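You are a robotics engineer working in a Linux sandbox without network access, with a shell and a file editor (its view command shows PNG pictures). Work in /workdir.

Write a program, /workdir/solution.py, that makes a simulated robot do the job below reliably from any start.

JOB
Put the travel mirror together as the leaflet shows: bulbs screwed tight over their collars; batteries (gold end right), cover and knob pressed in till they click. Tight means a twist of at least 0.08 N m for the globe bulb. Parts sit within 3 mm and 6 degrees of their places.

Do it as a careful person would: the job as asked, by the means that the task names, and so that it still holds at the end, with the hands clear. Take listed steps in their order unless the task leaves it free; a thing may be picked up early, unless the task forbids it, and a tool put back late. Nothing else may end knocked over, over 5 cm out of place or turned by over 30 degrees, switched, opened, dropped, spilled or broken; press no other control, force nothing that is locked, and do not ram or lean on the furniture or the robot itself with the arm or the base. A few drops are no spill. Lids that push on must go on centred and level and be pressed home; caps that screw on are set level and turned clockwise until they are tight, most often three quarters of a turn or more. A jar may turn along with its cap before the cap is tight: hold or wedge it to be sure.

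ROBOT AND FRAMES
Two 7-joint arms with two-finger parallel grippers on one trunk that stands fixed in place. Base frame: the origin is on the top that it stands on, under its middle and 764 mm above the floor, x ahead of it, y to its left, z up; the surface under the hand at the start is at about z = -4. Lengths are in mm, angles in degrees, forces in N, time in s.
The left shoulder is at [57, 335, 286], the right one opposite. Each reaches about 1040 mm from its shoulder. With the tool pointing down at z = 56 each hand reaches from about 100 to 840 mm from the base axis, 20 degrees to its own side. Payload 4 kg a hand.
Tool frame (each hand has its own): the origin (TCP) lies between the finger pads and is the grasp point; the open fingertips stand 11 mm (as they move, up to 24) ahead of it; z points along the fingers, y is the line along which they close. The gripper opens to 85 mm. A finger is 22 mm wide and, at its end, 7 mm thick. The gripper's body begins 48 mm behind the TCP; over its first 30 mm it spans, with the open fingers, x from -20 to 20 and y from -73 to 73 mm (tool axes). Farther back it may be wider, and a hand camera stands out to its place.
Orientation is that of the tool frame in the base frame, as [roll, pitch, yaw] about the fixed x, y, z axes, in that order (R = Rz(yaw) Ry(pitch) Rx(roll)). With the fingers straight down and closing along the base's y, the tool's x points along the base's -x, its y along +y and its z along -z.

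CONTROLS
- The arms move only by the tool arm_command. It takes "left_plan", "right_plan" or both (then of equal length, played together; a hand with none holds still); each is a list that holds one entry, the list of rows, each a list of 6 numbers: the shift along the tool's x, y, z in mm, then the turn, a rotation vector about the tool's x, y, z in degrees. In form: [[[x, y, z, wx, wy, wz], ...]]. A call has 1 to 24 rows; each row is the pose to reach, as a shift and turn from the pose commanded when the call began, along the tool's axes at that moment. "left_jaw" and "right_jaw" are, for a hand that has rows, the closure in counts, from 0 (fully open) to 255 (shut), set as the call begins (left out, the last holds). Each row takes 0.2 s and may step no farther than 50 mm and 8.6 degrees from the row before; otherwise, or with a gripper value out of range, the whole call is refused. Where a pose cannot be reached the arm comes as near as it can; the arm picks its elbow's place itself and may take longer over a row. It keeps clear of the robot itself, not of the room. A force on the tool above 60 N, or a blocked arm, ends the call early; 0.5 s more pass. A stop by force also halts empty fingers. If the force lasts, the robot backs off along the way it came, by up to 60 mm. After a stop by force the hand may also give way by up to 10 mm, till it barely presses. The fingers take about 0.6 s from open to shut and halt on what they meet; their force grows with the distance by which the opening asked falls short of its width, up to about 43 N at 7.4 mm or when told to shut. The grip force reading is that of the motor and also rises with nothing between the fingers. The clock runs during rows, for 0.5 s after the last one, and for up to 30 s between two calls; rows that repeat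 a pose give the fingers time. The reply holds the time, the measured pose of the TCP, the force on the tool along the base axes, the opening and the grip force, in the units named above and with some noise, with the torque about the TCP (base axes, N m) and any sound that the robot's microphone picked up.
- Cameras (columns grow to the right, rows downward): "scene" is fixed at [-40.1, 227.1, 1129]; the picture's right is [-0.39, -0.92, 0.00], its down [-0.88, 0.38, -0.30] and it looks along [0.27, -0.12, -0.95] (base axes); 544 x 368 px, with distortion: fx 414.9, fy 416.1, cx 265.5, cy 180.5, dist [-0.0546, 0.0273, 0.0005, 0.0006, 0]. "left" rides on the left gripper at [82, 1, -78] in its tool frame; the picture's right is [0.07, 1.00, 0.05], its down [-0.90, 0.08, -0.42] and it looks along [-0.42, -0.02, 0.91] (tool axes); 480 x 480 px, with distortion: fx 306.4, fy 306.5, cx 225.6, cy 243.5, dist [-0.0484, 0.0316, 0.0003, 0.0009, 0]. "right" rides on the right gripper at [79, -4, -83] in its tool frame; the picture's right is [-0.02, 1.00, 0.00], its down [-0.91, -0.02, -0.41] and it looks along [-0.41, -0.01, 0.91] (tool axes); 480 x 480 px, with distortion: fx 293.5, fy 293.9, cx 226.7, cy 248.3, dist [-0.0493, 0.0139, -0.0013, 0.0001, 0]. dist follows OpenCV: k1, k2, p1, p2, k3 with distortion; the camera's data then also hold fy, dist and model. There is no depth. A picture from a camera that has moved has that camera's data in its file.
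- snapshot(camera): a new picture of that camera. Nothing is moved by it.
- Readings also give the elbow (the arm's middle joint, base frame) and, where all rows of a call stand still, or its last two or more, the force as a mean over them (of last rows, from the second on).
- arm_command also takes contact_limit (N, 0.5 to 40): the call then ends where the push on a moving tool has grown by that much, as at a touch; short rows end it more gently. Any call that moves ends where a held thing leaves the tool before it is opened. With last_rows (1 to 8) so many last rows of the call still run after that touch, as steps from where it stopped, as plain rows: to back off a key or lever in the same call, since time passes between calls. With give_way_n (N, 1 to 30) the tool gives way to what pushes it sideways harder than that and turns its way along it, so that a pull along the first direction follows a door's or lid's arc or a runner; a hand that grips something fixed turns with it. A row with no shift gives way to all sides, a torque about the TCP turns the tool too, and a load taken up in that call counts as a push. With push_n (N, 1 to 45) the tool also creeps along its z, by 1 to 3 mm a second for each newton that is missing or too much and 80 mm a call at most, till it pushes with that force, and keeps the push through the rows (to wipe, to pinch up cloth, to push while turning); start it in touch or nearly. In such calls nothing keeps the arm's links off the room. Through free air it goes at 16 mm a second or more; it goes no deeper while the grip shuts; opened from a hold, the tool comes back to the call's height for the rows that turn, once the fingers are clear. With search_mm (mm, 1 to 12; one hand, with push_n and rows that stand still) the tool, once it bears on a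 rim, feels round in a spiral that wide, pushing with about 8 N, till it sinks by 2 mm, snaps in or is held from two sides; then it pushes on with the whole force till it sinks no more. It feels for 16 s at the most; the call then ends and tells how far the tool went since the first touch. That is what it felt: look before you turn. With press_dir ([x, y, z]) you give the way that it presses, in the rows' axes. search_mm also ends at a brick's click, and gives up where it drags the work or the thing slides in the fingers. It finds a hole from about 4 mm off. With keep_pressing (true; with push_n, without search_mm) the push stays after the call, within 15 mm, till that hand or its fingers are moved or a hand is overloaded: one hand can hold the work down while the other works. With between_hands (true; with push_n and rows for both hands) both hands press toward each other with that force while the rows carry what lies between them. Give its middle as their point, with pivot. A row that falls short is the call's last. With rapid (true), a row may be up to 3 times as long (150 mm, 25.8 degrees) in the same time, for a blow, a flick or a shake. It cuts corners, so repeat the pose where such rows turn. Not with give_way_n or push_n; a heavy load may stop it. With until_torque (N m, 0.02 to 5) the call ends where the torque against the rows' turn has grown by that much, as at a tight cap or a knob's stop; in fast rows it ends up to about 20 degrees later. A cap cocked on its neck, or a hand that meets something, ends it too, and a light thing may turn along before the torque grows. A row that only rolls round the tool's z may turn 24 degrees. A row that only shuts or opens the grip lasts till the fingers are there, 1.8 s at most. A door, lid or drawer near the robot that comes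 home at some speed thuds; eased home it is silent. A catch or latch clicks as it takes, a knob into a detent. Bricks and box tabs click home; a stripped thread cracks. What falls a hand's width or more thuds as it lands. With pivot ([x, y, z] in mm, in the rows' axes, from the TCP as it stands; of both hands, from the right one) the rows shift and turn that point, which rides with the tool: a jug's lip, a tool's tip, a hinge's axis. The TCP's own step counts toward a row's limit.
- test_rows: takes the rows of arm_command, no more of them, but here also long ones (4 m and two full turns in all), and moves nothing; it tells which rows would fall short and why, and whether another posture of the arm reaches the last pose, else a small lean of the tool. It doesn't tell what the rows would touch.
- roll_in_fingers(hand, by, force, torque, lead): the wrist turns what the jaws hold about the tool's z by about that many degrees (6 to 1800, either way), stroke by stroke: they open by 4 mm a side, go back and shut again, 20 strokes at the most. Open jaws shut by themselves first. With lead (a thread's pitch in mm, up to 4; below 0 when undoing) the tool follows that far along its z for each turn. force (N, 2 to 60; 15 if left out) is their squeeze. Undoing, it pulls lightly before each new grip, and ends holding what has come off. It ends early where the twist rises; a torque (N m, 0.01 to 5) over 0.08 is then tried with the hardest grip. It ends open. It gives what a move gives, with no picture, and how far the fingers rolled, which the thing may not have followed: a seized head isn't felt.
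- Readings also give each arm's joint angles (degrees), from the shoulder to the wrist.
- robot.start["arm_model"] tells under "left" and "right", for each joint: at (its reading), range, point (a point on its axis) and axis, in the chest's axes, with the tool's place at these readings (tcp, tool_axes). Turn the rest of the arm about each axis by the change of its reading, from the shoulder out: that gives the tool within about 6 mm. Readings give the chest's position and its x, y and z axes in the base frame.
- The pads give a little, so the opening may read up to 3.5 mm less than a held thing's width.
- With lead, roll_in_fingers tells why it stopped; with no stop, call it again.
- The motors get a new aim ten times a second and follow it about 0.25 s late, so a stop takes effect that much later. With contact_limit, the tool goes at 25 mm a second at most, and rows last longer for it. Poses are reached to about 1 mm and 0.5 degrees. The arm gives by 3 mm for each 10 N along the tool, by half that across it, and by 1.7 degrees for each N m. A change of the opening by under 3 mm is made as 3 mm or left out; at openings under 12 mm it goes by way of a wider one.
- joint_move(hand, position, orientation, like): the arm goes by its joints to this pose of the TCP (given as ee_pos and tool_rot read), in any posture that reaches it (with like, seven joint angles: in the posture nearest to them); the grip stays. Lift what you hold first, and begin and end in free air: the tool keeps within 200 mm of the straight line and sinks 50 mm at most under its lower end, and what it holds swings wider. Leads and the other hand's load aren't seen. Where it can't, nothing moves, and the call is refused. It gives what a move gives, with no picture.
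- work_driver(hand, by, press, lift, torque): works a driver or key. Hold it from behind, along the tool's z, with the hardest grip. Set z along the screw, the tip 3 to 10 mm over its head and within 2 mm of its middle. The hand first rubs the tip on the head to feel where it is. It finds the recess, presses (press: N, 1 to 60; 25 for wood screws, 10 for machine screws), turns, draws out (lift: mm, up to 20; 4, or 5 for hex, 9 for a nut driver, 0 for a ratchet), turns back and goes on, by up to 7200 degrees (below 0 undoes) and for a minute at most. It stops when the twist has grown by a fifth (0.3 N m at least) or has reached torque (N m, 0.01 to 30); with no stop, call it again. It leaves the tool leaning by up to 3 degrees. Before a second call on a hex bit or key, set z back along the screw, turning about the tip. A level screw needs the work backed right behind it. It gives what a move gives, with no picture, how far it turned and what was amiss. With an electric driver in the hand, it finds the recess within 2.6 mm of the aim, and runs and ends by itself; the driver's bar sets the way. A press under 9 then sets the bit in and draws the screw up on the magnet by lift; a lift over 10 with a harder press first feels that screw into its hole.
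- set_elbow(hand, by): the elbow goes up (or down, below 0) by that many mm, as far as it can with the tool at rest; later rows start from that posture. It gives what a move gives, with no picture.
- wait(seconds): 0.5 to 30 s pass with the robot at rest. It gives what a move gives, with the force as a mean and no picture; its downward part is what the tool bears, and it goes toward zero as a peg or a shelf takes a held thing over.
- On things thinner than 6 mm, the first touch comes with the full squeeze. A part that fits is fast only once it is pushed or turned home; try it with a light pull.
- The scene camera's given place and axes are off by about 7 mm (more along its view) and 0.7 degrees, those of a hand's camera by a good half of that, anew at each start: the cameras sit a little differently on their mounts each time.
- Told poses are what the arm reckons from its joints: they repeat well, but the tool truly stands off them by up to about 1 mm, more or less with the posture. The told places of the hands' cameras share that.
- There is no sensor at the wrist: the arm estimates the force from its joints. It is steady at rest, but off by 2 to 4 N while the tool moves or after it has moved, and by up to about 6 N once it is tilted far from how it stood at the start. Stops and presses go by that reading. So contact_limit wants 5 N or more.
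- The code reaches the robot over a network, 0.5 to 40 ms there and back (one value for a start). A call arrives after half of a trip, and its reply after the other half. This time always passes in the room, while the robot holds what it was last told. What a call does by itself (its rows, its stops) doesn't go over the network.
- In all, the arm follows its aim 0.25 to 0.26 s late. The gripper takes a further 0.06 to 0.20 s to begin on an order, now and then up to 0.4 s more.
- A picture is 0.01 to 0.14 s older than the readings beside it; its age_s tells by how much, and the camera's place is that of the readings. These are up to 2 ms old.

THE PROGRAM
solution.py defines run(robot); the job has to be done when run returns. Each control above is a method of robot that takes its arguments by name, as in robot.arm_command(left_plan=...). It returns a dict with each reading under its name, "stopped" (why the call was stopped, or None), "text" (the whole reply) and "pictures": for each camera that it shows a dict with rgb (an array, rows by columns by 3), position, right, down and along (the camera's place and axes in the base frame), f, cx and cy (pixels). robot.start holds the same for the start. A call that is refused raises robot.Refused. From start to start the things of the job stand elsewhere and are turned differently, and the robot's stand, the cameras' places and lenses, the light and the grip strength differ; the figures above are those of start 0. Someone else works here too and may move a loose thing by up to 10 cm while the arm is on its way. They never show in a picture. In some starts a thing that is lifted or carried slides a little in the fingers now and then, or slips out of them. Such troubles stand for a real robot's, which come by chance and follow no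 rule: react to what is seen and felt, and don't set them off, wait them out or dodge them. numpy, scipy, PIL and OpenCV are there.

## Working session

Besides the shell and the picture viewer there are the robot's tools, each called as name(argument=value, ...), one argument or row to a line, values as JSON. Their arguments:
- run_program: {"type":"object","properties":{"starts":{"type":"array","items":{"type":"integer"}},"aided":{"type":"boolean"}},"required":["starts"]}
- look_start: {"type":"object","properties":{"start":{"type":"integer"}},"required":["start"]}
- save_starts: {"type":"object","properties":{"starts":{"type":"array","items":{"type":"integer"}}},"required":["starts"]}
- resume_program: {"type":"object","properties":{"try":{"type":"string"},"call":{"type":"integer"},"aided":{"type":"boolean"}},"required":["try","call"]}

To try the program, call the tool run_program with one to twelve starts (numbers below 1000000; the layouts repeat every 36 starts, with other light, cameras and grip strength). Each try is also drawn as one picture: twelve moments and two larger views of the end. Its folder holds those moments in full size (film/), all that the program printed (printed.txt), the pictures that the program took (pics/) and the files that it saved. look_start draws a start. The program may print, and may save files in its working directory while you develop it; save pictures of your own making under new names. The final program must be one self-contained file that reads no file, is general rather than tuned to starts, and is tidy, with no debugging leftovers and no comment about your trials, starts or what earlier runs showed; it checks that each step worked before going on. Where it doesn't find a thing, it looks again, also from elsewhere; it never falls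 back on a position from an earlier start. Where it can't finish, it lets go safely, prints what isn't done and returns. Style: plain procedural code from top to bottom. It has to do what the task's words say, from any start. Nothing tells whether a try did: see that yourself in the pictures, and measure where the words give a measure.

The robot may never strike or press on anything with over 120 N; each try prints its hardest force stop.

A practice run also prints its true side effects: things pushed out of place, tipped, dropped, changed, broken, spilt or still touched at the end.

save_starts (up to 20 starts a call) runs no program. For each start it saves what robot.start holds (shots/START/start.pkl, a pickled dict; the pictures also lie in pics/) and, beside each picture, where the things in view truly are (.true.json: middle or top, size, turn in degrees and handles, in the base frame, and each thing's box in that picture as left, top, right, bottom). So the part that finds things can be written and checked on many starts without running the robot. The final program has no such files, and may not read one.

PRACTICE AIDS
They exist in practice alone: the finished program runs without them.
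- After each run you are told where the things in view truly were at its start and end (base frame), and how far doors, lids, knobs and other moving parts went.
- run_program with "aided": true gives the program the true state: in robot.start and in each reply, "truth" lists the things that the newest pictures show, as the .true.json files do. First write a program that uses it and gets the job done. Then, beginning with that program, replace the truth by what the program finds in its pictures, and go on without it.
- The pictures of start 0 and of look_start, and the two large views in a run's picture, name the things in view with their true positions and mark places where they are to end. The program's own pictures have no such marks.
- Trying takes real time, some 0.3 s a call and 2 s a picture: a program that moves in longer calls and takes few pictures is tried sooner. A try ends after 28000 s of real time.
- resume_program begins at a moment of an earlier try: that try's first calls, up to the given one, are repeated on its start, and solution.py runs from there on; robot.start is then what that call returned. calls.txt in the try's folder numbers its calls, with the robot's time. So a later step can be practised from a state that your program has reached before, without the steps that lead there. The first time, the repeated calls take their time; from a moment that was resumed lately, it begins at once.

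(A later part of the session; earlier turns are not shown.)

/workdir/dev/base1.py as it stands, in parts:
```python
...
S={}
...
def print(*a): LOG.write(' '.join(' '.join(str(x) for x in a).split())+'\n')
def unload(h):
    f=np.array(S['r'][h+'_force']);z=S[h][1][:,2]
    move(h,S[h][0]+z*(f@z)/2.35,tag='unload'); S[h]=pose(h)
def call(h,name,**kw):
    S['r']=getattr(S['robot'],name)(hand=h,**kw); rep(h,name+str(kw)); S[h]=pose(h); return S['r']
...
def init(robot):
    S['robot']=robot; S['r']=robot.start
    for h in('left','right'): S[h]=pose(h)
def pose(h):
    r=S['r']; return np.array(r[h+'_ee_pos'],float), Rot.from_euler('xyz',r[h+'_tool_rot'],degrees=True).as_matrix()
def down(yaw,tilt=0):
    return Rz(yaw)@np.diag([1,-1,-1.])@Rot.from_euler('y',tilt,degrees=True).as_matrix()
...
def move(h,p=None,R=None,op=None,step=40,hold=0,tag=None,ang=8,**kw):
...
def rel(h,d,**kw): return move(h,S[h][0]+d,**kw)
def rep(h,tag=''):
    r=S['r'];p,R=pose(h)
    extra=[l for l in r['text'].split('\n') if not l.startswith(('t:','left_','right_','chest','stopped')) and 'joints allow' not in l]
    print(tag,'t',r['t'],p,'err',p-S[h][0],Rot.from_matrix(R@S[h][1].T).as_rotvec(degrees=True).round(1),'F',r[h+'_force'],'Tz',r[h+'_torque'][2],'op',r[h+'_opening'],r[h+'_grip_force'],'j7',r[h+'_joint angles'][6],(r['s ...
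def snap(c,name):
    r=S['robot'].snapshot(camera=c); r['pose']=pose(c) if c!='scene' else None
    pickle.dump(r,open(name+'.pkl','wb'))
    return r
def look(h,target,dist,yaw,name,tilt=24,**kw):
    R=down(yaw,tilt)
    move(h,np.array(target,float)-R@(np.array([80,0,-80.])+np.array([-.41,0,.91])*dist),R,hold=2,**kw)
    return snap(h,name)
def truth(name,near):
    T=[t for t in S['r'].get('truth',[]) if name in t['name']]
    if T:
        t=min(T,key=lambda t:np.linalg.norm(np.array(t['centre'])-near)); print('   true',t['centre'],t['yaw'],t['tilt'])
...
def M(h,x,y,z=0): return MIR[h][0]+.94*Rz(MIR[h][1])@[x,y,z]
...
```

```bash
cd /workdir; sed 's/the force on the tool changed.*got/CONTACT/' $(ls -d runs/0* | tail -1)/log.txt | cut -c1-600
```

```text
grip t 7.8 [ 442.8 -151.2 32. ] err [-0.2 0.3 -0.1] [-0.2 0.1 0.1] F [-1.0, -1.2, 1.1] Tz 0.03 op 24.4 42.4 j7 55.0
grip t 15.3 [ 442.9 -151.4 32.5] err [-0.1 0.1 0.4] [-0. -0.1 0.1] F [-1.0, -1.8, 0.7] Tz 0.13 op 24.4 42.2 j7 121.1
knob near t 19.6 [225. -24.3 64.3] err [ 0.18 -0.9 -0.18] [-0. -0.1 0.1] F [-0.6, 0.2, 0.7] Tz 0.1 op 23.5 43.2 j7 84.7
contact t 21.8 [225.1 -23.7 54.3] err [ 0.28 -0.3 7.82] [-0. -0.1 0.1] F [-0.9, -1.1, 0.9] Tz 0.04 op 23.5 42.9 j7 83.4 stopped in row 9 (right hand): CONTACT
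in t 22.5 [225.3 -23.5 54.2] err [0.2 0.2 1.4] [0. 0. 0.] F [-1.0, -1.1, 2.8] Tz 0.05 op 23.5 42.5 j7 83.4
in t 23.2 [225.4 -23.3 54.1] err [0.3 0.4 2.8] [0. 0. 0.] F [-1.3, -1.8, 7.6] Tz 0.06 op 23.5 42.8 j7 83.4
in t 24.0 [225.4 -23.2 54.1] err [0.3 0.5 4.3] [ 0.1 -0. 0. ] F [-1.2, -1.0, 10.1] Tz 0.07 op 23.5 43.0 j7 83.3
in t 24.7 [225.4 -23.2 54. ] err [0.3 0.5 5.7] [ 0.1 -0.1 0. ] F [-1.6, -2.1, 15.4] Tz 0.08 op 23.5 42.5 j7 83.2
in t 25.4 [225.3 -23.1 54. ] err [0.2 0.6 7.2] [ 0.2 -0.1 0. ] F [-1.8, -2.6, 17.5] Tz 0.05 op 23.5 42.4 j7 83.1
in t 26.1 [225. -23.1 53.2] err [-0.1 0.6 7.9] [ 0.2 -0.2 0. ] F [-1.9, -3.0, 20.0] Tz 0.05 op 23.5 42.6 j7 82.9
in t 26.9 [225.3 -23. 51.8] err [0.2 0.7 8. ] [ 0.2 -0.2 -0.1] F [-2.0, -3.7, 21.0] Tz 0.07 op 23.5 42.3 j7 82.7
in t 27.6 [225.5 -22.9 50.8] err [0.4 0.8 8.5] [ 0.2 -0.2 0. ] F [-1.8, -3.8, 21.6] Tz 0.08 op 23.5 43.2 j7 82.6
in t 28.3 [225.5 -23. 49.2] err [0.4 0.7 8.4] [ 0.2 -0.2 0. ] F [-1.1, -3.8, 22.0] Tz 0.1 op 23.5 43.2 j7 82.4
in t 29.0 [225.5 -23. 48.9] err [0.4 0.7 9.6] [ 0.1 -0.2 0. ] F [-0.5, -4.1, 25.4] Tz 0.11 op 23.5 43.2 j7 82.4
in t 29.7 [225.5 -22.9 48.9] err [ 0.4 0.8 11.1] [ 0.1 -0.2 0. ] F [-1.0, -4.7, 28.5] Tz 0.09 op 23.5 42.5 j7 82.4
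unload t 30.5 [224.9 -23.5 49.4] err [ -0.54 -0.58 -11.63] [ 0. 0.1 -0. ] F [1.1, 0.7, 0.4] Tz 0.1 op 23.5 42.6 j7 82.5
grip t 36.7 [ 284.7 -116.9 32.4] err [-0.35 -0.5 0.3 ] [-0.1 0.4 0.1] F [-0.2, -0.6, 0.9] Tz -0.01 op 31.9 42.8 j7 94.6
collar near t 41.3 [360.7 211.1 67.3] err [ 0.16 -0.38 -0.18] [0. 0.1 0.1] F [-1.0, -0.3, 1.6] Tz 0.07 op 31.9 42.6 j7 99.9
true [360.0, 212.0, 48.0] -92.0 1
contact t 42.6 [360.7 210.9 67.1] err [ 0.16 -0.58 21.62] [-0.1 0.1 0.1] F [-1.2, -0.5, 0.7] Tz 0.08 op 31.9 42.9 j7 99.8 stopped in row 4 (right hand): CONTACT
search t 46.1 [360.2 211.3 58.4] err [-0.5 0.4 -8.7] [ 0.2 -0.7 0. ] F [0.6, -0.3, 1.7] Tz 0.13 op 31.9 42.6 j7 99.0 stopped in row 4 (right hand): it sank and bears again, or is held from two sides; the commanded pose is now the measured one ['the right tool went since the first touch: [-0.6, 0.2, -8.8]']
unload t 46.8 [360. 211.1 58.9] err [-0.19 -0.2 -0.22] [0. 0.1 0. ] F [0.4, -0.9, 1.0] Tz 0.12 op 31.9 42.7 j7 99.1
true [360.0, 212.0, 40.0] -92.0 9
true [359.0, 212.0, 33.0] -92.0 0
None t 52.8 [ 224.3 -220.2 105. ] err [ 7.3 21.8 0.4] [-0.1 0.1 0.2] F [-0.9, -0.4, 0.8] Tz 0.02 op 55.6 0.1 j7 104.8 ['right hand out of reach, approached as far as the arm can: row 12 (row 12: joint 4 at its end (1 is at the shoulder); short by 23.0 mm and 0.0 degrees)']
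None t 53.6 [ 225.2 -220.6 104.3] err [ 8.2 21.4 72.2] [0. 0. 0.] F [-0.2, -1.4, 1.5] Tz 0.04 op 55.6 0.1 j7 98.3 ['right hand out of reach, approached as far as the arm can: row 1 (row 1: joint 4 at its end (1 is at the shoulder); short by 18.0 mm and 0.0 degrees)']
grip t 55.1 [ 225.1 -220.6 104.2] err [-0.1 0. -0.1] [0. 0. 0.] F [-0.1, -1.0, 1.5] Tz 0.04 op 0.0 30.9 j7 98.3
collar near t 59.6 [353.7 -27.1 67.9] err [0.16 0.07 0.42] [-0. 0. -0.1] F [-1.0, -0.4, 1.0] Tz 0.1 op 0.0 30.7 j7 91.4
true [359.0, 212.0, 33.0] -92.0 0
contact t 61.3 [354.2 -27.4 63.9] err [ 0.66 -0.23 18.42] [0. 0. 0.] F [-1.1, -1.5, 2.0] Tz 0.12 op 0.0 30.8 j7 91.1 stopped in row 5 (right hand): CONTACT
search t 78.2 [354.8 -26.1 63.9] err [0.6 1.3 0. ] [-0.1 -0.1 -0.1] F [-3.2, -4.3, 8.5] Tz 0.07 op 0.0 30.6 j7 91.0 ['the right tool went since the first touch: [0.5, 1.3, 0.0]']
unload t 78.9 [354.2 -24.8 63.9] err [-0.6 1.29 -3.61] [ 0.1 0.1 -0. ] F [-1.5, -1.6, 1.2] Tz 0.08 op 0.0 30.9 j7 91.0
true [359.0, 212.0, 33.0] -92.0 0
true [359.0, 212.0, 33.0] -92.0 0
overcover t 87.9 [233. 383.5 125.1] err [ 0.73 -0.39 0.5 ] [-0.1 0.1 -0. ] F [-1.3, 0.4, -1.7] Tz -0.11 op 50.4 0.1 j7 58.3
None t 88.7 [233.2 383.3 124.5] err [ 0.93 -0.59 90.9 ] [ 0. 0.2 -0.1] F [-0.4, 0.3, -2.7] Tz -0.11 op 50.4 0.0 j7 55.9 ['left hand out of reach, approached as far as the arm can: row 1 (row 1: joint 4 at its end (1 is at the shoulder); short by 18.0 mm and 0.0 degrees)']
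grip t 90.2 [233.3 383.3 124.6] err [0.1 0. 0.1] [0. 0. 0.] F [-0.1, 0.3, -2.6] Tz -0.1 op 0.0 34.3 j7 56.0
cover near t 94.9 [228.6 124. 67.6] err [0.69 0.3 0.16] [0. 0. 0.] F [-1.4, 0.4, 0.6] Tz 0.0 op 0.0 34.8 j7 95.3
contact t 97.1 [228.8 123.9 58.8] err [ 0.89 0.2 13.36] [0. 0. 0.] F [-1.0, 0.3, -0.6] Tz 0.04 op 0.0 34.6 j7 98.2 stopped in row 8 (left hand): CONTACT
in t 97.8 [228.8 123.8 58.8] err [ 0. -0.1 1.5] [0. 0. 0.] F [-1.1, 0.4, 2.5] Tz 0.02 op 0.0 34.5 j7 98.3
in t 98.5 [228.8 123.8 58.7] err [ 0. -0.1 2.9] [-0.1 -0.1 0. ] F [-1.7, 0.9, 9.0] Tz 0.02 op 0.0 34.4 j7 98.4
in t 99.3 [228.8 123.8 58.7] err [ 0. -0.1 4.4] [-0.1 -0.1 0. ] F [-2.2, 1.4, 12.3] Tz 0.01 op 0.0 32.8 j7 98.5
in t 100.0 [228.8 123.8 58.7] err [ 0. -0.1 5.9] [-0.2 -0.1 0. ] F [-2.9, 2.1, 19.4] Tz 0.01 op 0.0 32.8 j7 98.6
in t 100.7 [228.8 123.8 58.7] err [ 0. -0.1 7.4] [-0.2 -0.1 0. ] F [-3.1, 2.1, 22.7] Tz 0.0 op 0.0 32.9 j7 98.7
in t 101.4 [228.8 123.8 58.7] err [ 0. -0.1 8.9] [-0.2 -0.1 0. ] F [-3.9, 2.7, 29.7] Tz 0.0 op 0.0 33.2 j7 98.9
in t 102.1 [228.9 123.8 58.7] err [ 0.1 -0.1 10.4] [-0.3 -0.1 0. ] F [-4.5, 2.7, 32.7] Tz 0.01 op 0.0 32.6 j7 98.9
in t 102.9 [228.9 123.9 58.7] err [ 0.1 0. 11.9] [-0.3 0. 0. ] F [-5.1, 3.1, 39.0] Tz 0.01 op 0.0 32.7 j7 99.1
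unload t 103.6 [228.6 124.3 63.1] err [ -0.36 0.31 -12.19] [ 0.3 -0. -0.1] F [-0.8, 0.1, -0.4] Tz 0.09 op 0.0 34.5 j7 97.3
grip t 113.1 [446.2 322.3 54.2] err [-0.3 0.3 0.5] [-0.1 0.2 0.4] F [-1.6, 1.2, -1.1] Tz -0.02 op 37.6 42.4 j7 136.5
true [359.0, 211.0, 97.0] -92.0 3
bulb near t 116.9 [358.5 212.4 89.6] err [-0.62 0.08 0.16] [-0.1 -0.1 0.3] F [0.3, 2.8, -0.1] Tz -0.1 op 37.6 42.4 j7 115.7
contact t 119.0 [358.4 212.7 81.2] err [-0.72 0.38 13.76] [-0.1 -0.1 0.3] F [-0.9, 0.0, -1.0] Tz -0.17 op 37.6 42.0 j7 117.4 stopped in row 8 (left hand): CONTACT
true [359.0, 212.0, 62.0] -92.0 4
roll_in_fingers{'by': 360, 'force': 20, 'torque': 0.12, 'lead': 2.5} t 151.2 [359.6 212. 79.5] err [ 1.2 -0.7 -1.7] [ 0. 0.3 -0.4] F [-1.7, 1.0, -0.9] Tz -0.01 op 54.8 0.1 j7 125.8 ['fingers rolled: 360.0', 'strokes: 3']
true [360.0, 212.0, 58.0] -92.0 0
roll_in_fingers{'by': 360, 'force': 20, 'torque': 0.12, 'lead': 2.5} t 184.1 [359.7 211.6 76.8] err [ 0.1 -0.4 -2.7] [ 0.4 -0.1 -0. ] F [-0.3, 0.0, 0.5] Tz 0.0 op 54.8 0.2 j7 125.6 ['fingers rolled: 360.0', 'strokes: 3']
true [360.0, 212.0, 56.0] -92.0 0
roll_in_fingers{'by': 360, 'force': 20, 'torque': 0.12, 'lead': 2.5} t 216.7 [359.4 211.9 75. ] err [-0.3 0.3 -1.8] [ 0.2 -0.6 0.1] F [-1.5, 0.7, 0.0] Tz -0.01 op 54.8 0.1 j7 125.3 ['fingers rolled: 360.0', 'strokes: 3']
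true [360.0, 212.0, 53.0] -92.0 0
roll_in_fingers{'by': 360, 'force': 20, 'torque': 0.12, 'lead': 2.5} t 229.4 [359.4 211.9 75.1] err [0. 0. 0.1] [ 0. 0.2 -23.1] F [-1.0, 1.3, -1.5] Tz 0.05 op 54.8 0.0 j7 144.7 the twist at the wrist rose to the torque asked for ['fingers rolled: 12.0', 'strokes: 2']
true [360.0, 212.0, 53.0] -116.0 0
roll_in_fingers{'by': 360, 'force': 20, 'torque': 0.12, 'lead': 2.5} t 241.2 [359.4 211.9 75.2] err [0. 0. 0.1] [ 0. 0. -3.3] F [0.1, 0.7, -1.1] Tz 0.08 op 54.8 0.1 j7 147.7 the twist at the wrist rose to the torque asked for ['fingers rolled: 2.0', 'strokes: 2']
true [360.0, 212.0, 53.0] -120.0 0
```

```bash
cd /workdir; tail -3 runs/008_start0/calls.txt; cat dev/base1.py > solution.py; cat >> solution.py <<'E'
def press(h,n,lim=28,d=1.5):
    for k in range(n):
        r=rel(h,-Z*d,tag='in')
        if r[h+'_force'][2]>lim: break
    S[h]=pose(h); unload(h)
def run(robot):
    init(robot); h='left'
    t=M(h,-126,31,0)
    move(h,t+Z*100,down(320)); move(h,t+Z*50,step=20)
    for tq in (.15,.2,.25,.3,.4,.6,1.):
        r=call(h,'roll_in_fingers',by=60,force=20,torque=tq,lead=2.5); truth('bulb',t)
    rel(h,Z*90)
    p=np.array([232.27,383.89,4.6]); t=M(h,-28,-106,0)
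    move(h,[450,600,300],down(200))
    h='right'
    t=M(h,128,-106,0)
    look(h,t+Z*8,150,180,'knobside',tilt=-15)
    move(h,t+Z*60,down(178.3),op=0,hold=2); rel(h,-Z*30,step=1.5,contact_limit=6,tag='contact'); press(h,16,48,2.5)
    rel(h,Z*30); look(h,t+Z*8,150,180,'knobside2',tilt=-15,op=85)
    p=np.array([233.3,383.2,4.6]); t=M(h,-28,-106,0)
    move(h,p+Z*130,down(88.4),op=50,tag='overcover'); move(h,p+Z*29,step=20,hold=1); move(h,op=0,hold=2,tag='grip'); rel(h,Z*70); move(h,t+Z*70,hold=2); snap(h,f'coverheld')
    move(h,t+Z*42,hold=1,tag='cover near'); rel(h,-Z*22,step=1.5,contact_limit=6,tag='contact'); press(h,16,30,2)
    move(h,op=50,hold=1,tag='open'); rel(h,Z*90); snap(h,'coverdone')
E
```

```text
88 241.2 s roll_in_fingers
89 242.2 s arm_command
90 242.2 s snapshot
```

resume_program(
  try="008_start0",
  call=90,
  aided=true,
)

```text
start 0: the program ran to its end; ended at 377 s after 47 calls; force stops 0; side effects: none; picture: runs/009_start0/film.png
truly, at the start (base frame, mm): travel mirror middle [328.0, 94.0, 22.0], turned -92.0 degrees; chrome collar middle [285.0, -116.0, 12.0], turned -92.0 degrees; chrome collar middle [144.0, -297.0, 4.0], turned -9.0 degrees; chrome collar middle [59.0, -180.0, 4.0], turned 16.0 degrees; chrome collar middle [75.0, -66.0, 4.0], turned 162.0 degrees; chrome collar middle [217.0, -300.0, 12.0], turned -76.0 degrees; chrome collar middle [217.0, -242.0, 12.0], turned -92.0 degrees; globe bulb middle [447.0, 321.0, 34.0], turned -92.0 degrees; globe bulb middle [489.0, 198.0, 23.0], turned 179.0 degrees; globe bulb middle [350.0, 474.0, 23.0], turned -94.0 degrees; globe bulb middle [496.0, 389.0, 25.0], turned -15.0 degrees; globe bulb middle [501.0, 456.0, 23.0], turned 23.0 degrees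; globe bulb middle [436.0, 471.0, 23.0], turned -110.0 degrees; battery middle [364.0, -117.0, 11.0], turned -2.0 degrees; battery middle [363.0, -164.0, 11.0], turned 178.0 degrees; battery middle [362.0, -211.0, 11.0], turned 178.0 degrees
truly, at the end (base frame, mm): travel mirror middle [330.0, 77.0, 22.0], turned -88.0 degrees; chrome collar middle [354.0, 196.0, 33.0], turned -88.0 degrees; chrome collar middle [144.0, -297.0, 4.0], turned -9.0 degrees; chrome collar middle [59.0, -180.0, 4.0], turned 16.0 degrees; chrome collar middle [75.0, -66.0, 4.0], turned 162.0 degrees; chrome collar middle [217.0, -300.0, 12.0], turned -76.0 degrees; chrome collar middle [217.0, -242.0, 12.0], turned -92.0 degrees; globe bulb middle [354.0, 196.0, 53.0], turned -120.0 degrees; globe bulb middle [486.0, 152.0, 23.0], turned -97.0 degrees; globe bulb middle [326.0, 474.0, 23.0], turned -178.0 degrees; globe bulb middle [499.0, 395.0, 24.0], turned 49.0 degrees; globe bulb middle [598.0, 463.0, 12.0], turned 38.0 degrees; globe bulb middle [413.0, 478.0, 23.0], turned 165.0 degrees; battery middle [365.0, -117.0, 11.0], turned -2.0 degrees; battery middle [363.0, -164.0, 11.0], turned 178.0 degrees; battery middle [362.0, -211.0, 11.0], turned 178.0 degrees
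```

```bash
cd /workdir; sed 's/the force on the tool changed.*got/CONTACT/' $(ls -d runs/0* | tail -1)/log.txt | cut -c1-600
```

```text
roll_in_fingers{'by': 60, 'force': 20, 'torque': 0.15, 'lead': 2.5} t 257.8 [359.3 212.2 75.7] err [ 0.18 -0.12 0.26] [ 0. -0.1 -7.7] F [-0.7, 1.1, 0.1] Tz -0.01 op 53.5 0.1 j7 90.6 the twist at the wrist rose to the torque asked for ['fingers rolled: 2.0', 'strokes: 2']
true [360.0, 212.0, 53.0] -123.0 0
roll_in_fingers{'by': 60, 'force': 20, 'torque': 0.2, 'lead': 2.5} t 269.6 [359.2 212.3 75.6] err [-0.1 0.1 -0.1] [-0.1 -0.1 -4.6] F [-1.3, 0.0, 0.4] Tz -0.07 op 53.1 0.0 j7 94.9 the twist at the wrist rose to the torque asked for ['fingers rolled: 2.0', 'strokes: 2']
true [360.0, 212.0, 53.0] -123.0 0
roll_in_fingers{'by': 60, 'force': 20, 'torque': 0.25, 'lead': 2.5} t 281.4 [359.1 212.5 75.5] err [-0.1 0.2 -0.1] [-0.1 -0.1 -4.4] F [-2.0, 0.4, 0.3] Tz -0.07 op 53.5 0.1 j7 99.1 the twist at the wrist rose to the torque asked for ['fingers rolled: 1.0', 'strokes: 2']
true [360.0, 212.0, 53.0] -121.0 0
roll_in_fingers{'by': 60, 'force': 20, 'torque': 0.3, 'lead': 2.5} t 293.6 [358.8 213.5 75.6] err [-0.3 1. 0.1] [ 0.1 -0.1 -6.4] F [0.1, 0.3, -1.2] Tz -0.13 op 54.8 0.0 j7 104.9 the twist at the wrist rose to the torque asked for ['fingers rolled: 2.0', 'strokes: 2']
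true [360.0, 212.0, 53.0] -121.0 0
roll_in_fingers{'by': 60, 'force': 20, 'torque': 0.4, 'lead': 2.5} t 305.6 [358.9 213.8 75.5] err [ 0.1 0.3 -0.1] [ 0. -0.1 -8.7] F [-1.0, 1.2, -0.3] Tz -0.01 op 54.8 0.0 j7 112.8 the twist at the wrist rose to the torque asked for ['fingers rolled: 8.0', 'strokes: 2']
true [360.0, 212.0, 53.0] -120.0 0
roll_in_fingers{'by': 60, 'force': 20, 'torque': 0.6, 'lead': 2.5} t 317.4 [359.2 214.1 75.5] err [0.3 0.3 0. ] [-0.1 -0.1 -9.6] F [-0.8, -0.7, 0.4] Tz 0.0 op 54.0 0.2 j7 121.3 the twist at the wrist rose to the torque asked for ['fingers rolled: 2.0', 'strokes: 2']
true [360.0, 212.0, 53.0] -121.0 0
roll_in_fingers{'by': 60, 'force': 20, 'torque': 1.0, 'lead': 2.5} t 332.9 [360.5 214.3 75.5] err [1.3 0.2 0. ] [ 0.4 -0. -30.1] F [-0.9, 1.6, -1.2] Tz -0.19 op 54.0 0.0 j7 147.1 the twist at the wrist rose to the torque asked for ['fingers rolled: 48.0', 'strokes: 2']
true [360.0, 212.0, 53.0] -123.0 0
None t 336.5 [417.8 458.2 251.7] err [ -32.2 -141.8 -48.3] [ 0.4 -0.3 17.9] F [-0.8, 0.3, -1.2] Tz -0.11 op 54.0 0.1 j7 175.5 ['left hand out of reach, approached as far as the arm can: row 8 (row 8: joint 1, 7 at its end (1 is at the shoulder); short by 40.0 mm and 5.0 degrees)']
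contact t 344.7 [225.1 -23.7 66.3] err [ 0.28 -0.3 10.82] [-0. -0.1 0. ] F [-0.2, 0.0, 1.6] Tz 0.11 op 0.0 32.6 j7 67.2 stopped in row 15 (right hand): CONTACT
in t 345.4 [225.2 -23.6 66.2] err [0.1 0.1 2.4] [-0. -0.1 0. ] F [-0.8, -1.1, 9.2] Tz 0.1 op 0.0 32.9 j7 67.1
in t 346.1 [225.3 -23.2 66.1] err [0.2 0.5 4.8] [-0. -0.1 0. ] F [-1.1, -2.2, 14.1] Tz 0.1 op 0.0 32.7 j7 67.1
in t 346.9 [225.2 -23.2 66. ] err [0.1 0.5 7.2] [ 0.1 -0.2 0. ] F [-0.6, -2.0, 18.9] Tz 0.09 op 0.0 32.6 j7 66.9
in t 347.6 [225.3 -23.5 65. ] err [0.2 0.2 8.7] [ 0.1 -0.2 0.1] F [-0.6, -3.2, 25.1] Tz 0.16 op 0.0 32.8 j7 66.8 ['heard: snap']
in t 348.3 [225.3 -23.4 65. ] err [ 0.2 0.3 11.2] [-0. -0.2 0.1] F [-1.7, -5.5, 31.3] Tz 0.15 op 0.0 33.0 j7 66.9
in t 349.0 [225.2 -23.3 64.9] err [ 0.1 0.4 13.6] [-0. -0.3 0.1] F [-1.8, -7.1, 39.3] Tz 0.14 op 0.0 32.9 j7 66.8
in t 349.8 [225.2 -23.3 64.9] err [ 0.1 0.4 16.1] [-0. -0.3 0.1] F [-2.1, -8.3, 44.2] Tz 0.13 op 0.0 32.2 j7 66.8
in t 350.5 [225.2 -23.2 64.8] err [ 0.1 0.5 18.5] [-0. -0.3 0.1] F [-2.5, -9.7, 52.4] Tz 0.13 op 0.0 32.9 j7 66.7
unload t 351.2 [224.9 -23.9 68.1] err [ -0.14 -0.7 -19. ] [ 0. 0.2 -0.1] F [-1.8, -0.1, 0.5] Tz 0.09 op 0.0 31.9 j7 67.5
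overcover t 356.6 [232. 365.6 132.3] err [ -1.3 -17.6 -2.3] [-0.4 -0.5 3.8] F [-0.2, -0.2, 0.7] Tz 0.04 op 50.0 0.2 j7 15.1 ['right hand out of reach, approached as far as the arm can: row 12 (row 12: joint 4 at its end (1 is at the shoulder); short by 18.0 mm and 4.0 degrees)']
grip t 360.3 [233.5 382.2 34.2] err [ 0.2 -1. 0.6] [0.3 0. 0.1] F [0.1, 0.5, 0.7] Tz 0.09 op 27.3 43.1 j7 15.4
None t 361.8 [233.2 381.1 57. ] err [ -0.1 -2.1 -46.6] [ 0.5 -0.2 0.1] F [-0.1, -0.6, -1.4] Tz 0.09 op 27.3 42.9 j7 15.3 ['right hand out of reach, approached as far as the arm can: row 1 (row 1: joint 4 at its end (1 is at the shoulder); short by 12.0 mm and 0.0 degrees)']
cover near t 365.8 [228.6 123.3 67.1] err [-0.51 0.12 -0.38] [-0. 0.1 0. ] F [0.0, -0.4, -0.6] Tz 0.04 op 27.3 42.6 j7 1.9
contact t 367.4 [228.7 123. 64.5] err [-0.41 -0.18 19.02] [-0.4 0.2 -0. ] F [-0.1, 0.2, 0.8] Tz 0.11 op 27.3 43.2 j7 1.9 stopped in row 6 (right hand): CONTACT
in t 368.1 [228.6 123. 64.3] err [-0.1 0. 1.8] [-0.1 -0.2 0. ] F [-0.3, -0.5, 4.5] Tz 0.03 op 27.3 42.8 j7 1.7
in t 368.9 [228.6 123.1 64.2] err [-0.1 0.1 3.7] [-0.1 -0.2 0. ] F [-0.8, -1.6, 8.6] Tz 0.05 op 27.3 43.2 j7 1.7
in t 369.6 [228.6 123.1 64.2] err [-0.1 0.1 5.7] [-0.1 -0.2 0. ] F [-1.1, -3.1, 13.2] Tz 0.05 op 27.3 43.4 j7 1.6
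in t 370.3 [228.6 123.1 64.2] err [-0.1 0.1 7.7] [-0.1 -0.2 0. ] F [-1.5, -4.2, 17.0] Tz 0.05 op 27.3 42.8 j7 1.6
in t 371.0 [228.6 123.1 64.2] err [-0.1 0.1 9.7] [ 0. -0.2 0. ] F [-1.7, -5.7, 21.2] Tz 0.04 op 27.3 42.6 j7 1.6
in t 371.8 [228.6 123.1 64.1] err [-0.1 0.1 11.6] [ 0.1 -0.2 0.1] F [-2.2, -7.2, 25.0] Tz 0.05 op 27.3 42.9 j7 1.6
in t 372.5 [228.6 123.2 64.1] err [-0.1 0.2 13.6] [ 0.2 -0.3 0.1] F [-2.8, -9.0, 29.2] Tz 0.05 op 27.3 42.5 j7 1.6
in t 373.2 [228.7 123.2 64.1] err [ 0. 0.2 15.6] [ 0.3 -0.3 0.1] F [-3.0, -10.7, 33.1] Tz 0.07 op 27.3 42.4 j7 1.6
unload t 373.9 [228.7 123.3 64.1] err [ 0.2 0.11 -14.1 ] [-0. 0.1 0. ] F [-0.6, -1.9, 5.4] Tz 0.08 op 27.3 42.7 j7 1.7
open t 375.6 [228.7 123.3 64.1] err [0. 0. 0.] [0. 0. 0.] F [-0.1, -0.4, 0.6] Tz 0.05 op 50.0 0.0 j7 1.7
```

```bash
cd /workdir
cat dev/base1.py > solution.py; cat >> solution.py <<'E'
def run(robot):
    init(robot); h='right'
    T=lambda s: print(s,round(time.time()%10000,1),S['r']['t'])
    T('begin')
    S['r']=robot.wait(seconds=10); T('wait10')
    for c in('left','right','scene','right'): snap(c,'x'); T('snap'+c)
    b=[t for t in robot.start['truth'] if t['name']=='battery'][0]; p=np.array(b['centre'])
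    move('left',[400,450,300]); T('move')
    move(h,p+Z*90,down(180+(b['yaw']+90)%180-90),op=28); T('move')
    move(h,p+Z*20.5,step=20); move(h,op=0,hold=1,tag='grip'); T('grip')
    rel(h,Z*50); T('lift')
    S['r']=robot.wait(seconds=10); T('wait10 held')
    rel(h,-Z*50,step=20); move(h,op=28,tag='open'); rel(h,Z*50); T('put')
    S['r']=robot.wait(seconds=10); T('wait10')
    for k in range(5): robot.test_rows(right_plan=[[[0,0,-100,0,0,0],[0,100,-100,0,0,90]]])
    T('5 tests')
    t=time.process_time()
    while time.process_time()-t<5: np.linalg.svd(np.random.rand(50,50))
    T('cpu5'); rel(h,Z*50); T('move')
E
```

```text
(no output)
```

run_program(
  starts=[0,2,3,4],
  aided=true,
)

```text
start 0: the program ran to its end; ended at 48 s after 21 calls; force stops 0; side effects: none; picture: runs/010_start0/film.png
truly, at the start (base frame, mm): travel mirror middle [328.0, 94.0, 22.0], turned -92.0 degrees; chrome collar middle [285.0, -116.0, 12.0], turned -92.0 degrees; chrome collar middle [144.0, -297.0, 4.0], turned -9.0 degrees; chrome collar middle [59.0, -180.0, 4.0], turned 16.0 degrees; chrome collar middle [75.0, -66.0, 4.0], turned 162.0 degrees; chrome collar middle [217.0, -300.0, 12.0], turned -76.0 degrees; chrome collar middle [217.0, -242.0, 12.0], turned -92.0 degrees; globe bulb middle [447.0, 321.0, 34.0], turned -92.0 degrees; globe bulb middle [489.0, 198.0, 23.0], turned 179.0 degrees; globe bulb middle [350.0, 474.0, 23.0], turned -94.0 degrees; globe bulb middle [496.0, 389.0, 25.0], turned -15.0 degrees; globe bulb middle [501.0, 456.0, 23.0], turned 23.0 degrees; globe bulb middle [436.0, 471.0, 23.0], turned -110.0 degrees; battery middle [364.0, -117.0, 11.0], turned -2.0 degrees; battery middle [363.0, -164.0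, 11.0], turned 178.0 degrees; battery middle [362.0, -211.0, 11.0], turned 178.0 degrees
truly, at the end (base frame, mm): travel mirror middle [328.0, 94.0, 22.0], turned -92.0 degrees; chrome collar middle [285.0, -116.0, 12.0], turned -92.0 degrees; chrome collar middle [144.0, -297.0, 4.0], turned -9.0 degrees; chrome collar middle [59.0, -180.0, 4.0], turned 16.0 degrees; chrome collar middle [75.0, -66.0, 4.0], turned 162.0 degrees; chrome collar middle [217.0, -300.0, 12.0], turned -76.0 degrees; chrome collar middle [217.0, -242.0, 12.0], turned -92.0 degrees; globe bulb middle [447.0, 321.0, 34.0], turned -92.0 degrees; globe bulb middle [489.0, 193.0, 23.0], turned -94.0 degrees; globe bulb middle [326.0, 473.0, 23.0], turned -178.0 degrees; globe bulb middle [496.0, 389.0, 25.0], turned -15.0 degrees; globe bulb middle [597.0, 468.0, 12.0], turned -14.0 degrees; globe bulb middle [412.0, 477.0, 23.0], turned 165.0 degrees; battery middle [364.0, -117.0, 11.0], turned -2.0 degrees; battery middle [363.0, -164.0, 11.0], turned 178.0 degrees; battery middle [362.0, -211.0, 11.0], turned 178.0 degrees

start 2: the program ran to its end; ended at 48 s after 21 calls; force stops 0; side effects: none; picture: runs/010_start2/film.png
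truly, at the start (base frame, mm): travel mirror middle [375.0, 53.0, 26.0], turned -101.0 degrees; chrome collar middle [295.0, -158.0, 15.0], turned -101.0 degrees; chrome collar middle [282.0, -224.0, 15.0], turned -101.0 degrees; chrome collar middle [270.0, -289.0, 15.0], turned -101.0 degrees; chrome collar middle [229.0, -145.0, 15.0], turned -101.0 degrees; chrome collar middle [96.0, -199.0, 7.0], turned -29.0 degrees; chrome collar middle [204.0, -277.0, 15.0], turned -101.0 degrees; globe bulb middle [538.0, 439.0, 27.0], turned 128.0 degrees; globe bulb middle [550.0, 341.0, 38.0], turned -101.0 degrees; globe bulb middle [595.0, 329.0, 27.0], turned 169.0 degrees; globe bulb middle [477.0, 355.0, 38.0], turned -101.0 degrees; globe bulb middle [377.0, 249.0, 24.0], turned -18.0 degrees; globe bulb middle [386.0, 445.0, 27.0], turned 142.0 degrees; battery middle [377.0, -172.0, 15.0], turned -11.0 degrees; battery middle [368.0, -221.0, 15.0], turned 169.0 degrees; battery middle [359.0, -269.0, 15.0], turned 169.0 degrees
truly, at the end (base frame, mm): travel mirror middle [375.0, 53.0, 26.0], turned -101.0 degrees; chrome collar middle [295.0, -158.0, 15.0], turned -101.0 degrees; chrome collar middle [282.0, -224.0, 15.0], turned -101.0 degrees; chrome collar middle [270.0, -289.0, 15.0], turned -101.0 degrees; chrome collar middle [229.0, -145.0, 15.0], turned -101.0 degrees; chrome collar middle [96.0, -199.0, 7.0], turned -29.0 degrees; chrome collar middle [204.0, -277.0, 15.0], turned -101.0 degrees; globe bulb middle [538.0, 439.0, 27.0], turned 128.0 degrees; globe bulb middle [550.0, 341.0, 38.0], turned -101.0 degrees; globe bulb middle [595.0, 329.0, 27.0], turned 169.0 degrees; globe bulb middle [477.0, 355.0, 38.0], turned -101.0 degrees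; globe bulb middle [377.0, 249.0, 24.0], turned -18.0 degrees; globe bulb middle [386.0, 445.0, 27.0], turned 142.0 degrees; battery middle [377.0, -172.0, 15.0], turned -11.0 degrees; battery middle [368.0, -221.0, 15.0], turned 169.0 degrees; battery middle [359.0, -269.0, 15.0], turned 169.0 degrees

start 3: the program ran to its end; ended at 48 s after 21 calls; force stops 0; side effects: none; picture: runs/010_start3/film.png
truly, at the start (base frame, mm): travel mirror middle [359.0, 46.0, 24.0], turned -84.0 degrees; chrome collar middle [443.0, -342.0, 13.0], turned -103.0 degrees; chrome collar middle [352.0, -245.0, 13.0], turned -84.0 degrees; chrome collar middle [359.0, -312.0, 13.0], turned -84.0 degrees; chrome collar middle [102.0, -177.0, 5.0], turned -103.0 degrees; chrome collar middle [222.0, -322.0, 5.0], turned -8.0 degrees; chrome collar middle [304.0, -357.0, 13.0], turned 178.0 degrees; globe bulb middle [476.0, 421.0, 25.0], turned -70.0 degrees; globe bulb middle [497.0, 347.0, 22.0], turned -102.0 degrees; globe bulb middle [335.0, 411.0, 25.0], turned -113.0 degrees; globe bulb middle [368.0, 365.0, 36.0], turned -78.0 degrees; globe bulb middle [303.0, 283.0, 36.0], turned -58.0 degrees; globe bulb middle [387.0, 239.0, 25.0], turned -71.0 degrees; battery middle [428.0, -169.0, 13.0], turned 6.0 degrees; battery middle [433.0, -218.0, 13.0], turned -174.0 degrees; battery middle [439.0, -267.0, 13.0], turned -174.0 degrees
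truly, at the end (base frame, mm): travel mirror middle [359.0, 46.0, 24.0], turned -84.0 degrees; chrome collar middle [443.0, -342.0, 13.0], turned -103.0 degrees; chrome collar middle [352.0, -245.0, 13.0], turned -84.0 degrees; chrome collar middle [359.0, -312.0, 13.0], turned -84.0 degrees; chrome collar middle [102.0, -177.0, 5.0], turned -103.0 degrees; chrome collar middle [222.0, -322.0, 5.0], turned -8.0 degrees; chrome collar middle [304.0, -357.0, 13.0], turned 178.0 degrees; globe bulb middle [476.0, 421.0, 25.0], turned -70.0 degrees; globe bulb middle [497.0, 347.0, 22.0], turned -102.0 degrees; globe bulb middle [335.0, 411.0, 25.0], turned -113.0 degrees; globe bulb middle [368.0, 365.0, 36.0], turned -78.0 degrees; globe bulb middle [303.0, 283.0, 36.0], turned -58.0 degrees; globe bulb middle [387.0, 239.0, 25.0], turned -71.0 degrees; battery middle [428.0, -169.0, 13.0], turned 6.0 degrees; battery middle [433.0, -218.0, 13.0], turned -174.0 degrees; battery middle [439.0, -267.0, 13.0], turned -174.0 degrees

start 4: the program ran to its end; ended at 48 s after 21 calls; force stops 0; side effects: none; picture: runs/010_start4/film.png
truly, at the start (base frame, mm): travel mirror middle [330.0, 41.0, 21.0], turned -88.0 degrees; chrome collar middle [70.0, -88.0, 1.0], turned 152.0 degrees; chrome collar middle [299.0, -251.0, 10.0], turned -88.0 degrees; chrome collar middle [160.0, -246.0, 1.0], turned -104.0 degrees; chrome collar middle [283.0, -409.0, 1.0], turned -65.0 degrees; chrome collar middle [232.0, -253.0, 10.0], turned -88.0 degrees; chrome collar middle [234.0, -320.0, 10.0], turned -88.0 degrees; globe bulb middle [486.0, 204.0, 21.0], turned -85.0 degrees; globe bulb middle [299.0, 433.0, 22.0], turned 85.0 degrees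; globe bulb middle [388.0, 413.0, 21.0], turned 57.0 degrees; globe bulb middle [431.0, 436.0, 22.0], turned 164.0 degrees; globe bulb middle [293.0, 284.0, 33.0], turned 170.0 degrees; globe bulb middle [291.0, 358.0, 33.0], turned 97.0 degrees; battery middle [382.0, -180.0, 9.0], turned 2.0 degrees; battery middle [383.0, -230.0, 9.0], turned -178.0 degrees; battery middle [458.0, -350.0, 9.0], turned -29.0 degrees
truly, at the end (base frame, mm): travel mirror middle [330.0, 41.0, 21.0], turned -88.0 degrees; chrome collar middle [70.0, -88.0, 1.0], turned 152.0 degrees; chrome collar middle [299.0, -251.0, 10.0], turned -88.0 degrees; chrome collar middle [160.0, -246.0, 1.0], turned -104.0 degrees; chrome collar middle [283.0, -409.0, 1.0], turned -65.0 degrees; chrome collar middle [232.0, -253.0, 10.0], turned -88.0 degrees; chrome collar middle [234.0, -320.0, 10.0], turned -88.0 degrees; globe bulb middle [486.0, 204.0, 21.0], turned -85.0 degrees; globe bulb middle [299.0, 433.0, 22.0], turned 85.0 degrees; globe bulb middle [388.0, 413.0, 21.0], turned 57.0 degrees; globe bulb middle [431.0, 436.0, 22.0], turned 164.0 degrees; globe bulb middle [293.0, 284.0, 33.0], turned 170.0 degrees; globe bulb middle [291.0, 358.0, 33.0], turned 97.0 degrees; battery middle [382.0, -180.0, 9.0], turned 2.0 degrees; battery middle [383.0, -230.0, 9.0], turned -178.0 degrees; battery middle [458.0, -350.0, 9.0], turned -29.0 degrees
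```

```bash
cd /workdir; for d in $(ls -d runs/0* | tail -4); do cat $d/log.txt | sed 's/\[.*\]//' | tr '\n' ';'; echo; done
```

```text
begin 3878.2 0.0;wait10 3885.0 10.5;snapleft 3885.7 10.5;snapright 3886.1 10.5;snapscene 3886.5 10.5;snapright 3886.8 10.5;move 3888.2 12.3;move 3889.5 14.0;grip t 17.0  Tz 0.12 op 13.2 42.8 j7 114.3;grip 3893.3 17.0;lift 3896.2 17.9;wait10 held 3911.1 28.5;open t 30.9  Tz -0.01 op 27.9 0.0 j7 114.9;put 3918.6 31.8;wait10 3926.0 42.3;5 tests 3926.5 42.3;cpu5 3931.5 42.3;move 3935.7 48.3;
begin 3886.7 0.0;wait10 3894.0 10.5;snapleft 3894.6 10.5;snapright 3895.0 10.5;snapscene 3895.4 10.5;snapright 3895.8 10.5;move 3897.5 12.9;move 3899.1 14.8;grip t 17.4  Tz 0.06 op 14.1 39.7 j7 130.6;grip 3903.4 17.4;lift 3906.2 18.3;wait10 held 3919.8 28.8;open t 31.0  Tz -0.04 op 27.5 0.0 j7 131.5;put 3927.1 31.9;wait10 3934.2 42.5;5 tests 3934.7 42.5;cpu5 3940.1 42.5;move 3944.4 48.5;
begin 3886.0 0.0;wait10 3893.2 10.5;snapleft 3893.9 10.5;snapright 3894.2 10.5;snapscene 3894.5 10.5;snapright 3894.9 10.5;move 3896.8 13.0;move 3898.3 14.9;grip t 17.5  Tz 0.02 op 13.7 41.7 j7 131.3;grip 3901.8 17.5;lift 3904.1 18.4;wait10 held 3916.3 28.9;open t 30.9  Tz 0.1 op 27.7 0.1 j7 132.1;put 3922.7 31.8;wait10 3929.9 42.4;5 tests 3930.4 42.4;cpu5 3935.9 42.4;move 3940.0 48.3;
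begin 3886.6 0.0;wait10 3893.8 10.5;snapleft 3894.4 10.5;snapright 3894.8 10.5;snapscene 3895.1 10.5;snapright 3895.4 10.5;move 3897.3 12.8;move 3898.8 14.7;grip t 17.3  Tz 0.21 op 14.0 45.2 j7 105.3;grip 3902.7 17.3;lift 3905.1 18.2;wait10 held 3918.3 28.7;open t 30.8  Tz 0.07 op 27.6 0.1 j7 105.5;put 3924.3 31.7;wait10 3931.5 42.2;5 tests 3931.9 42.2;cpu5 3937.4 42.2;move 3941.6 48.1;
```

```bash
cd /workdir
cat dev/base1.py > solution.py; cat >> solution.py <<'E'
def jm(h,p,R,like=None):
    q0=np.array(S['r'][h+'_joint angles']);t0=S['r']['t']
    kw={} if like is None else dict(like=like)
    try: S['r']=S['robot'].joint_move(hand=h,position=[float(x) for x in p],orientation=Rot.from_matrix(R).as_euler('xyz',degrees=True).tolist(),**kw)
    except S['robot'].Refused as e: print('refused',e); return
    S[h]=(np.array(p,float),R); q=np.array(S['r'][h+'_joint angles']); print('jm',q,q-q0,S['r']['t']-t0); rep(h); S[h]=pose(h)
def run(robot):
    init(robot)
    move('right',[350,-150,100],down(180))
    look('left',[350,-150,210],330,90,'g0',tilt=-55); S['x']=pose('right'); print(pose('right'))
    move('right',R=down(90)); snap('left','g1')
    move('right',op=40,hold=2); snap('left','g2')
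    move('right',op=10,hold=2); snap('left','g3')
    move('right',[350,-400,300],down(180),op=85)
    move('left',[400,300,350],down(180))
    look('left',[-20,0,330],600,30,'post0',tilt=-55)
    move('left',[400,300,350],down(180))
    look('left',[600,100,130],520,150,'leaf3',tilt=-15)
    move('left',[400,300,350],down(180))
    jm('left',[60,730,350],down(270-90),[-90,10,0,90,0,80,90])
    jm('right',[60,-730,350],down(180),[-90,10,0,90,0,80,90])
    snap('scene','sc')
    jm('right',[400,-330,350],down(90),[0,10,0,90,0,80,90])
    jm('right',[400,-330,350],down(270),[0,10,0,90,0,80,-90])
    jm('right',[400,-300,350],down(270),[0,10,0,90,0,80,-90])
    jm('right',[400,-300,350],down(270),[50,10,50,90,0,80,-90])
    jm('right',[400,0,150],down(180),[50,10,0,90,0,80,130])
    print(S['r'].keys())
E
```

```text
(no output)
```

run_program(
  starts=[0],
)

```text
start 0: the program ran to its end; ended at 83 s after 25 calls; force stops 0; side effects: none; picture: runs/011_start0/film.png
truly, at the start (base frame, mm): travel mirror middle [328.0, 94.0, 22.0], turned -92.0 degrees; chrome collar middle [285.0, -116.0, 12.0], turned -92.0 degrees; chrome collar middle [144.0, -297.0, 4.0], turned -9.0 degrees; chrome collar middle [59.0, -180.0, 4.0], turned 16.0 degrees; chrome collar middle [75.0, -66.0, 4.0], turned 162.0 degrees; chrome collar middle [217.0, -300.0, 12.0], turned -76.0 degrees; chrome collar middle [217.0, -242.0, 12.0], turned -92.0 degrees; globe bulb middle [447.0, 321.0, 34.0], turned -92.0 degrees; globe bulb middle [489.0, 198.0, 23.0], turned 179.0 degrees; globe bulb middle [350.0, 474.0, 23.0], turned -94.0 degrees; globe bulb middle [496.0, 389.0, 25.0], turned -15.0 degrees; globe bulb middle [501.0, 456.0, 23.0], turned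 23.0 degrees; globe bulb middle [436.0, 471.0, 23.0], turned -110.0 degrees; battery middle [364.0, -117.0, 11.0], turned -2.0 degrees; battery middle [363.0, -164.0, 11.0], turned 178.0 degrees; battery middle [362.0, -211.0, 11.0], turned 178.0 degrees
truly, at the end (base frame, mm): travel mirror middle [328.0, 94.0, 22.0], turned -92.0 degrees; chrome collar middle [285.0, -116.0, 12.0], turned -92.0 degrees; chrome collar middle [144.0, -297.0, 4.0], turned -9.0 degrees; chrome collar middle [59.0, -180.0, 4.0], turned 16.0 degrees; chrome collar middle [75.0, -66.0, 4.0], turned 162.0 degrees; chrome collar middle [217.0, -300.0, 12.0], turned -76.0 degrees; chrome collar middle [217.0, -242.0, 12.0], turned -92.0 degrees; globe bulb middle [447.0, 321.0, 34.0], turned -92.0 degrees; globe bulb middle [489.0, 198.0, 23.0], turned 179.0 degrees; globe bulb middle [350.0, 474.0, 23.0], turned -94.0 degrees; globe bulb middle [496.0, 389.0, 25.0], turned -15.0 degrees; globe bulb middle [501.0, 456.0, 23.0], turned 23.0 degrees; globe bulb middle [436.0, 471.0, 23.0], turned -110.0 degrees; battery middle [364.0, -117.0, 11.0], turned -2.0 degrees; battery middle [363.0, -164.0, 11.0], turned 178.0 degrees; battery middle [362.0, -211.0, 11.0], turned 178.0 degrees
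```

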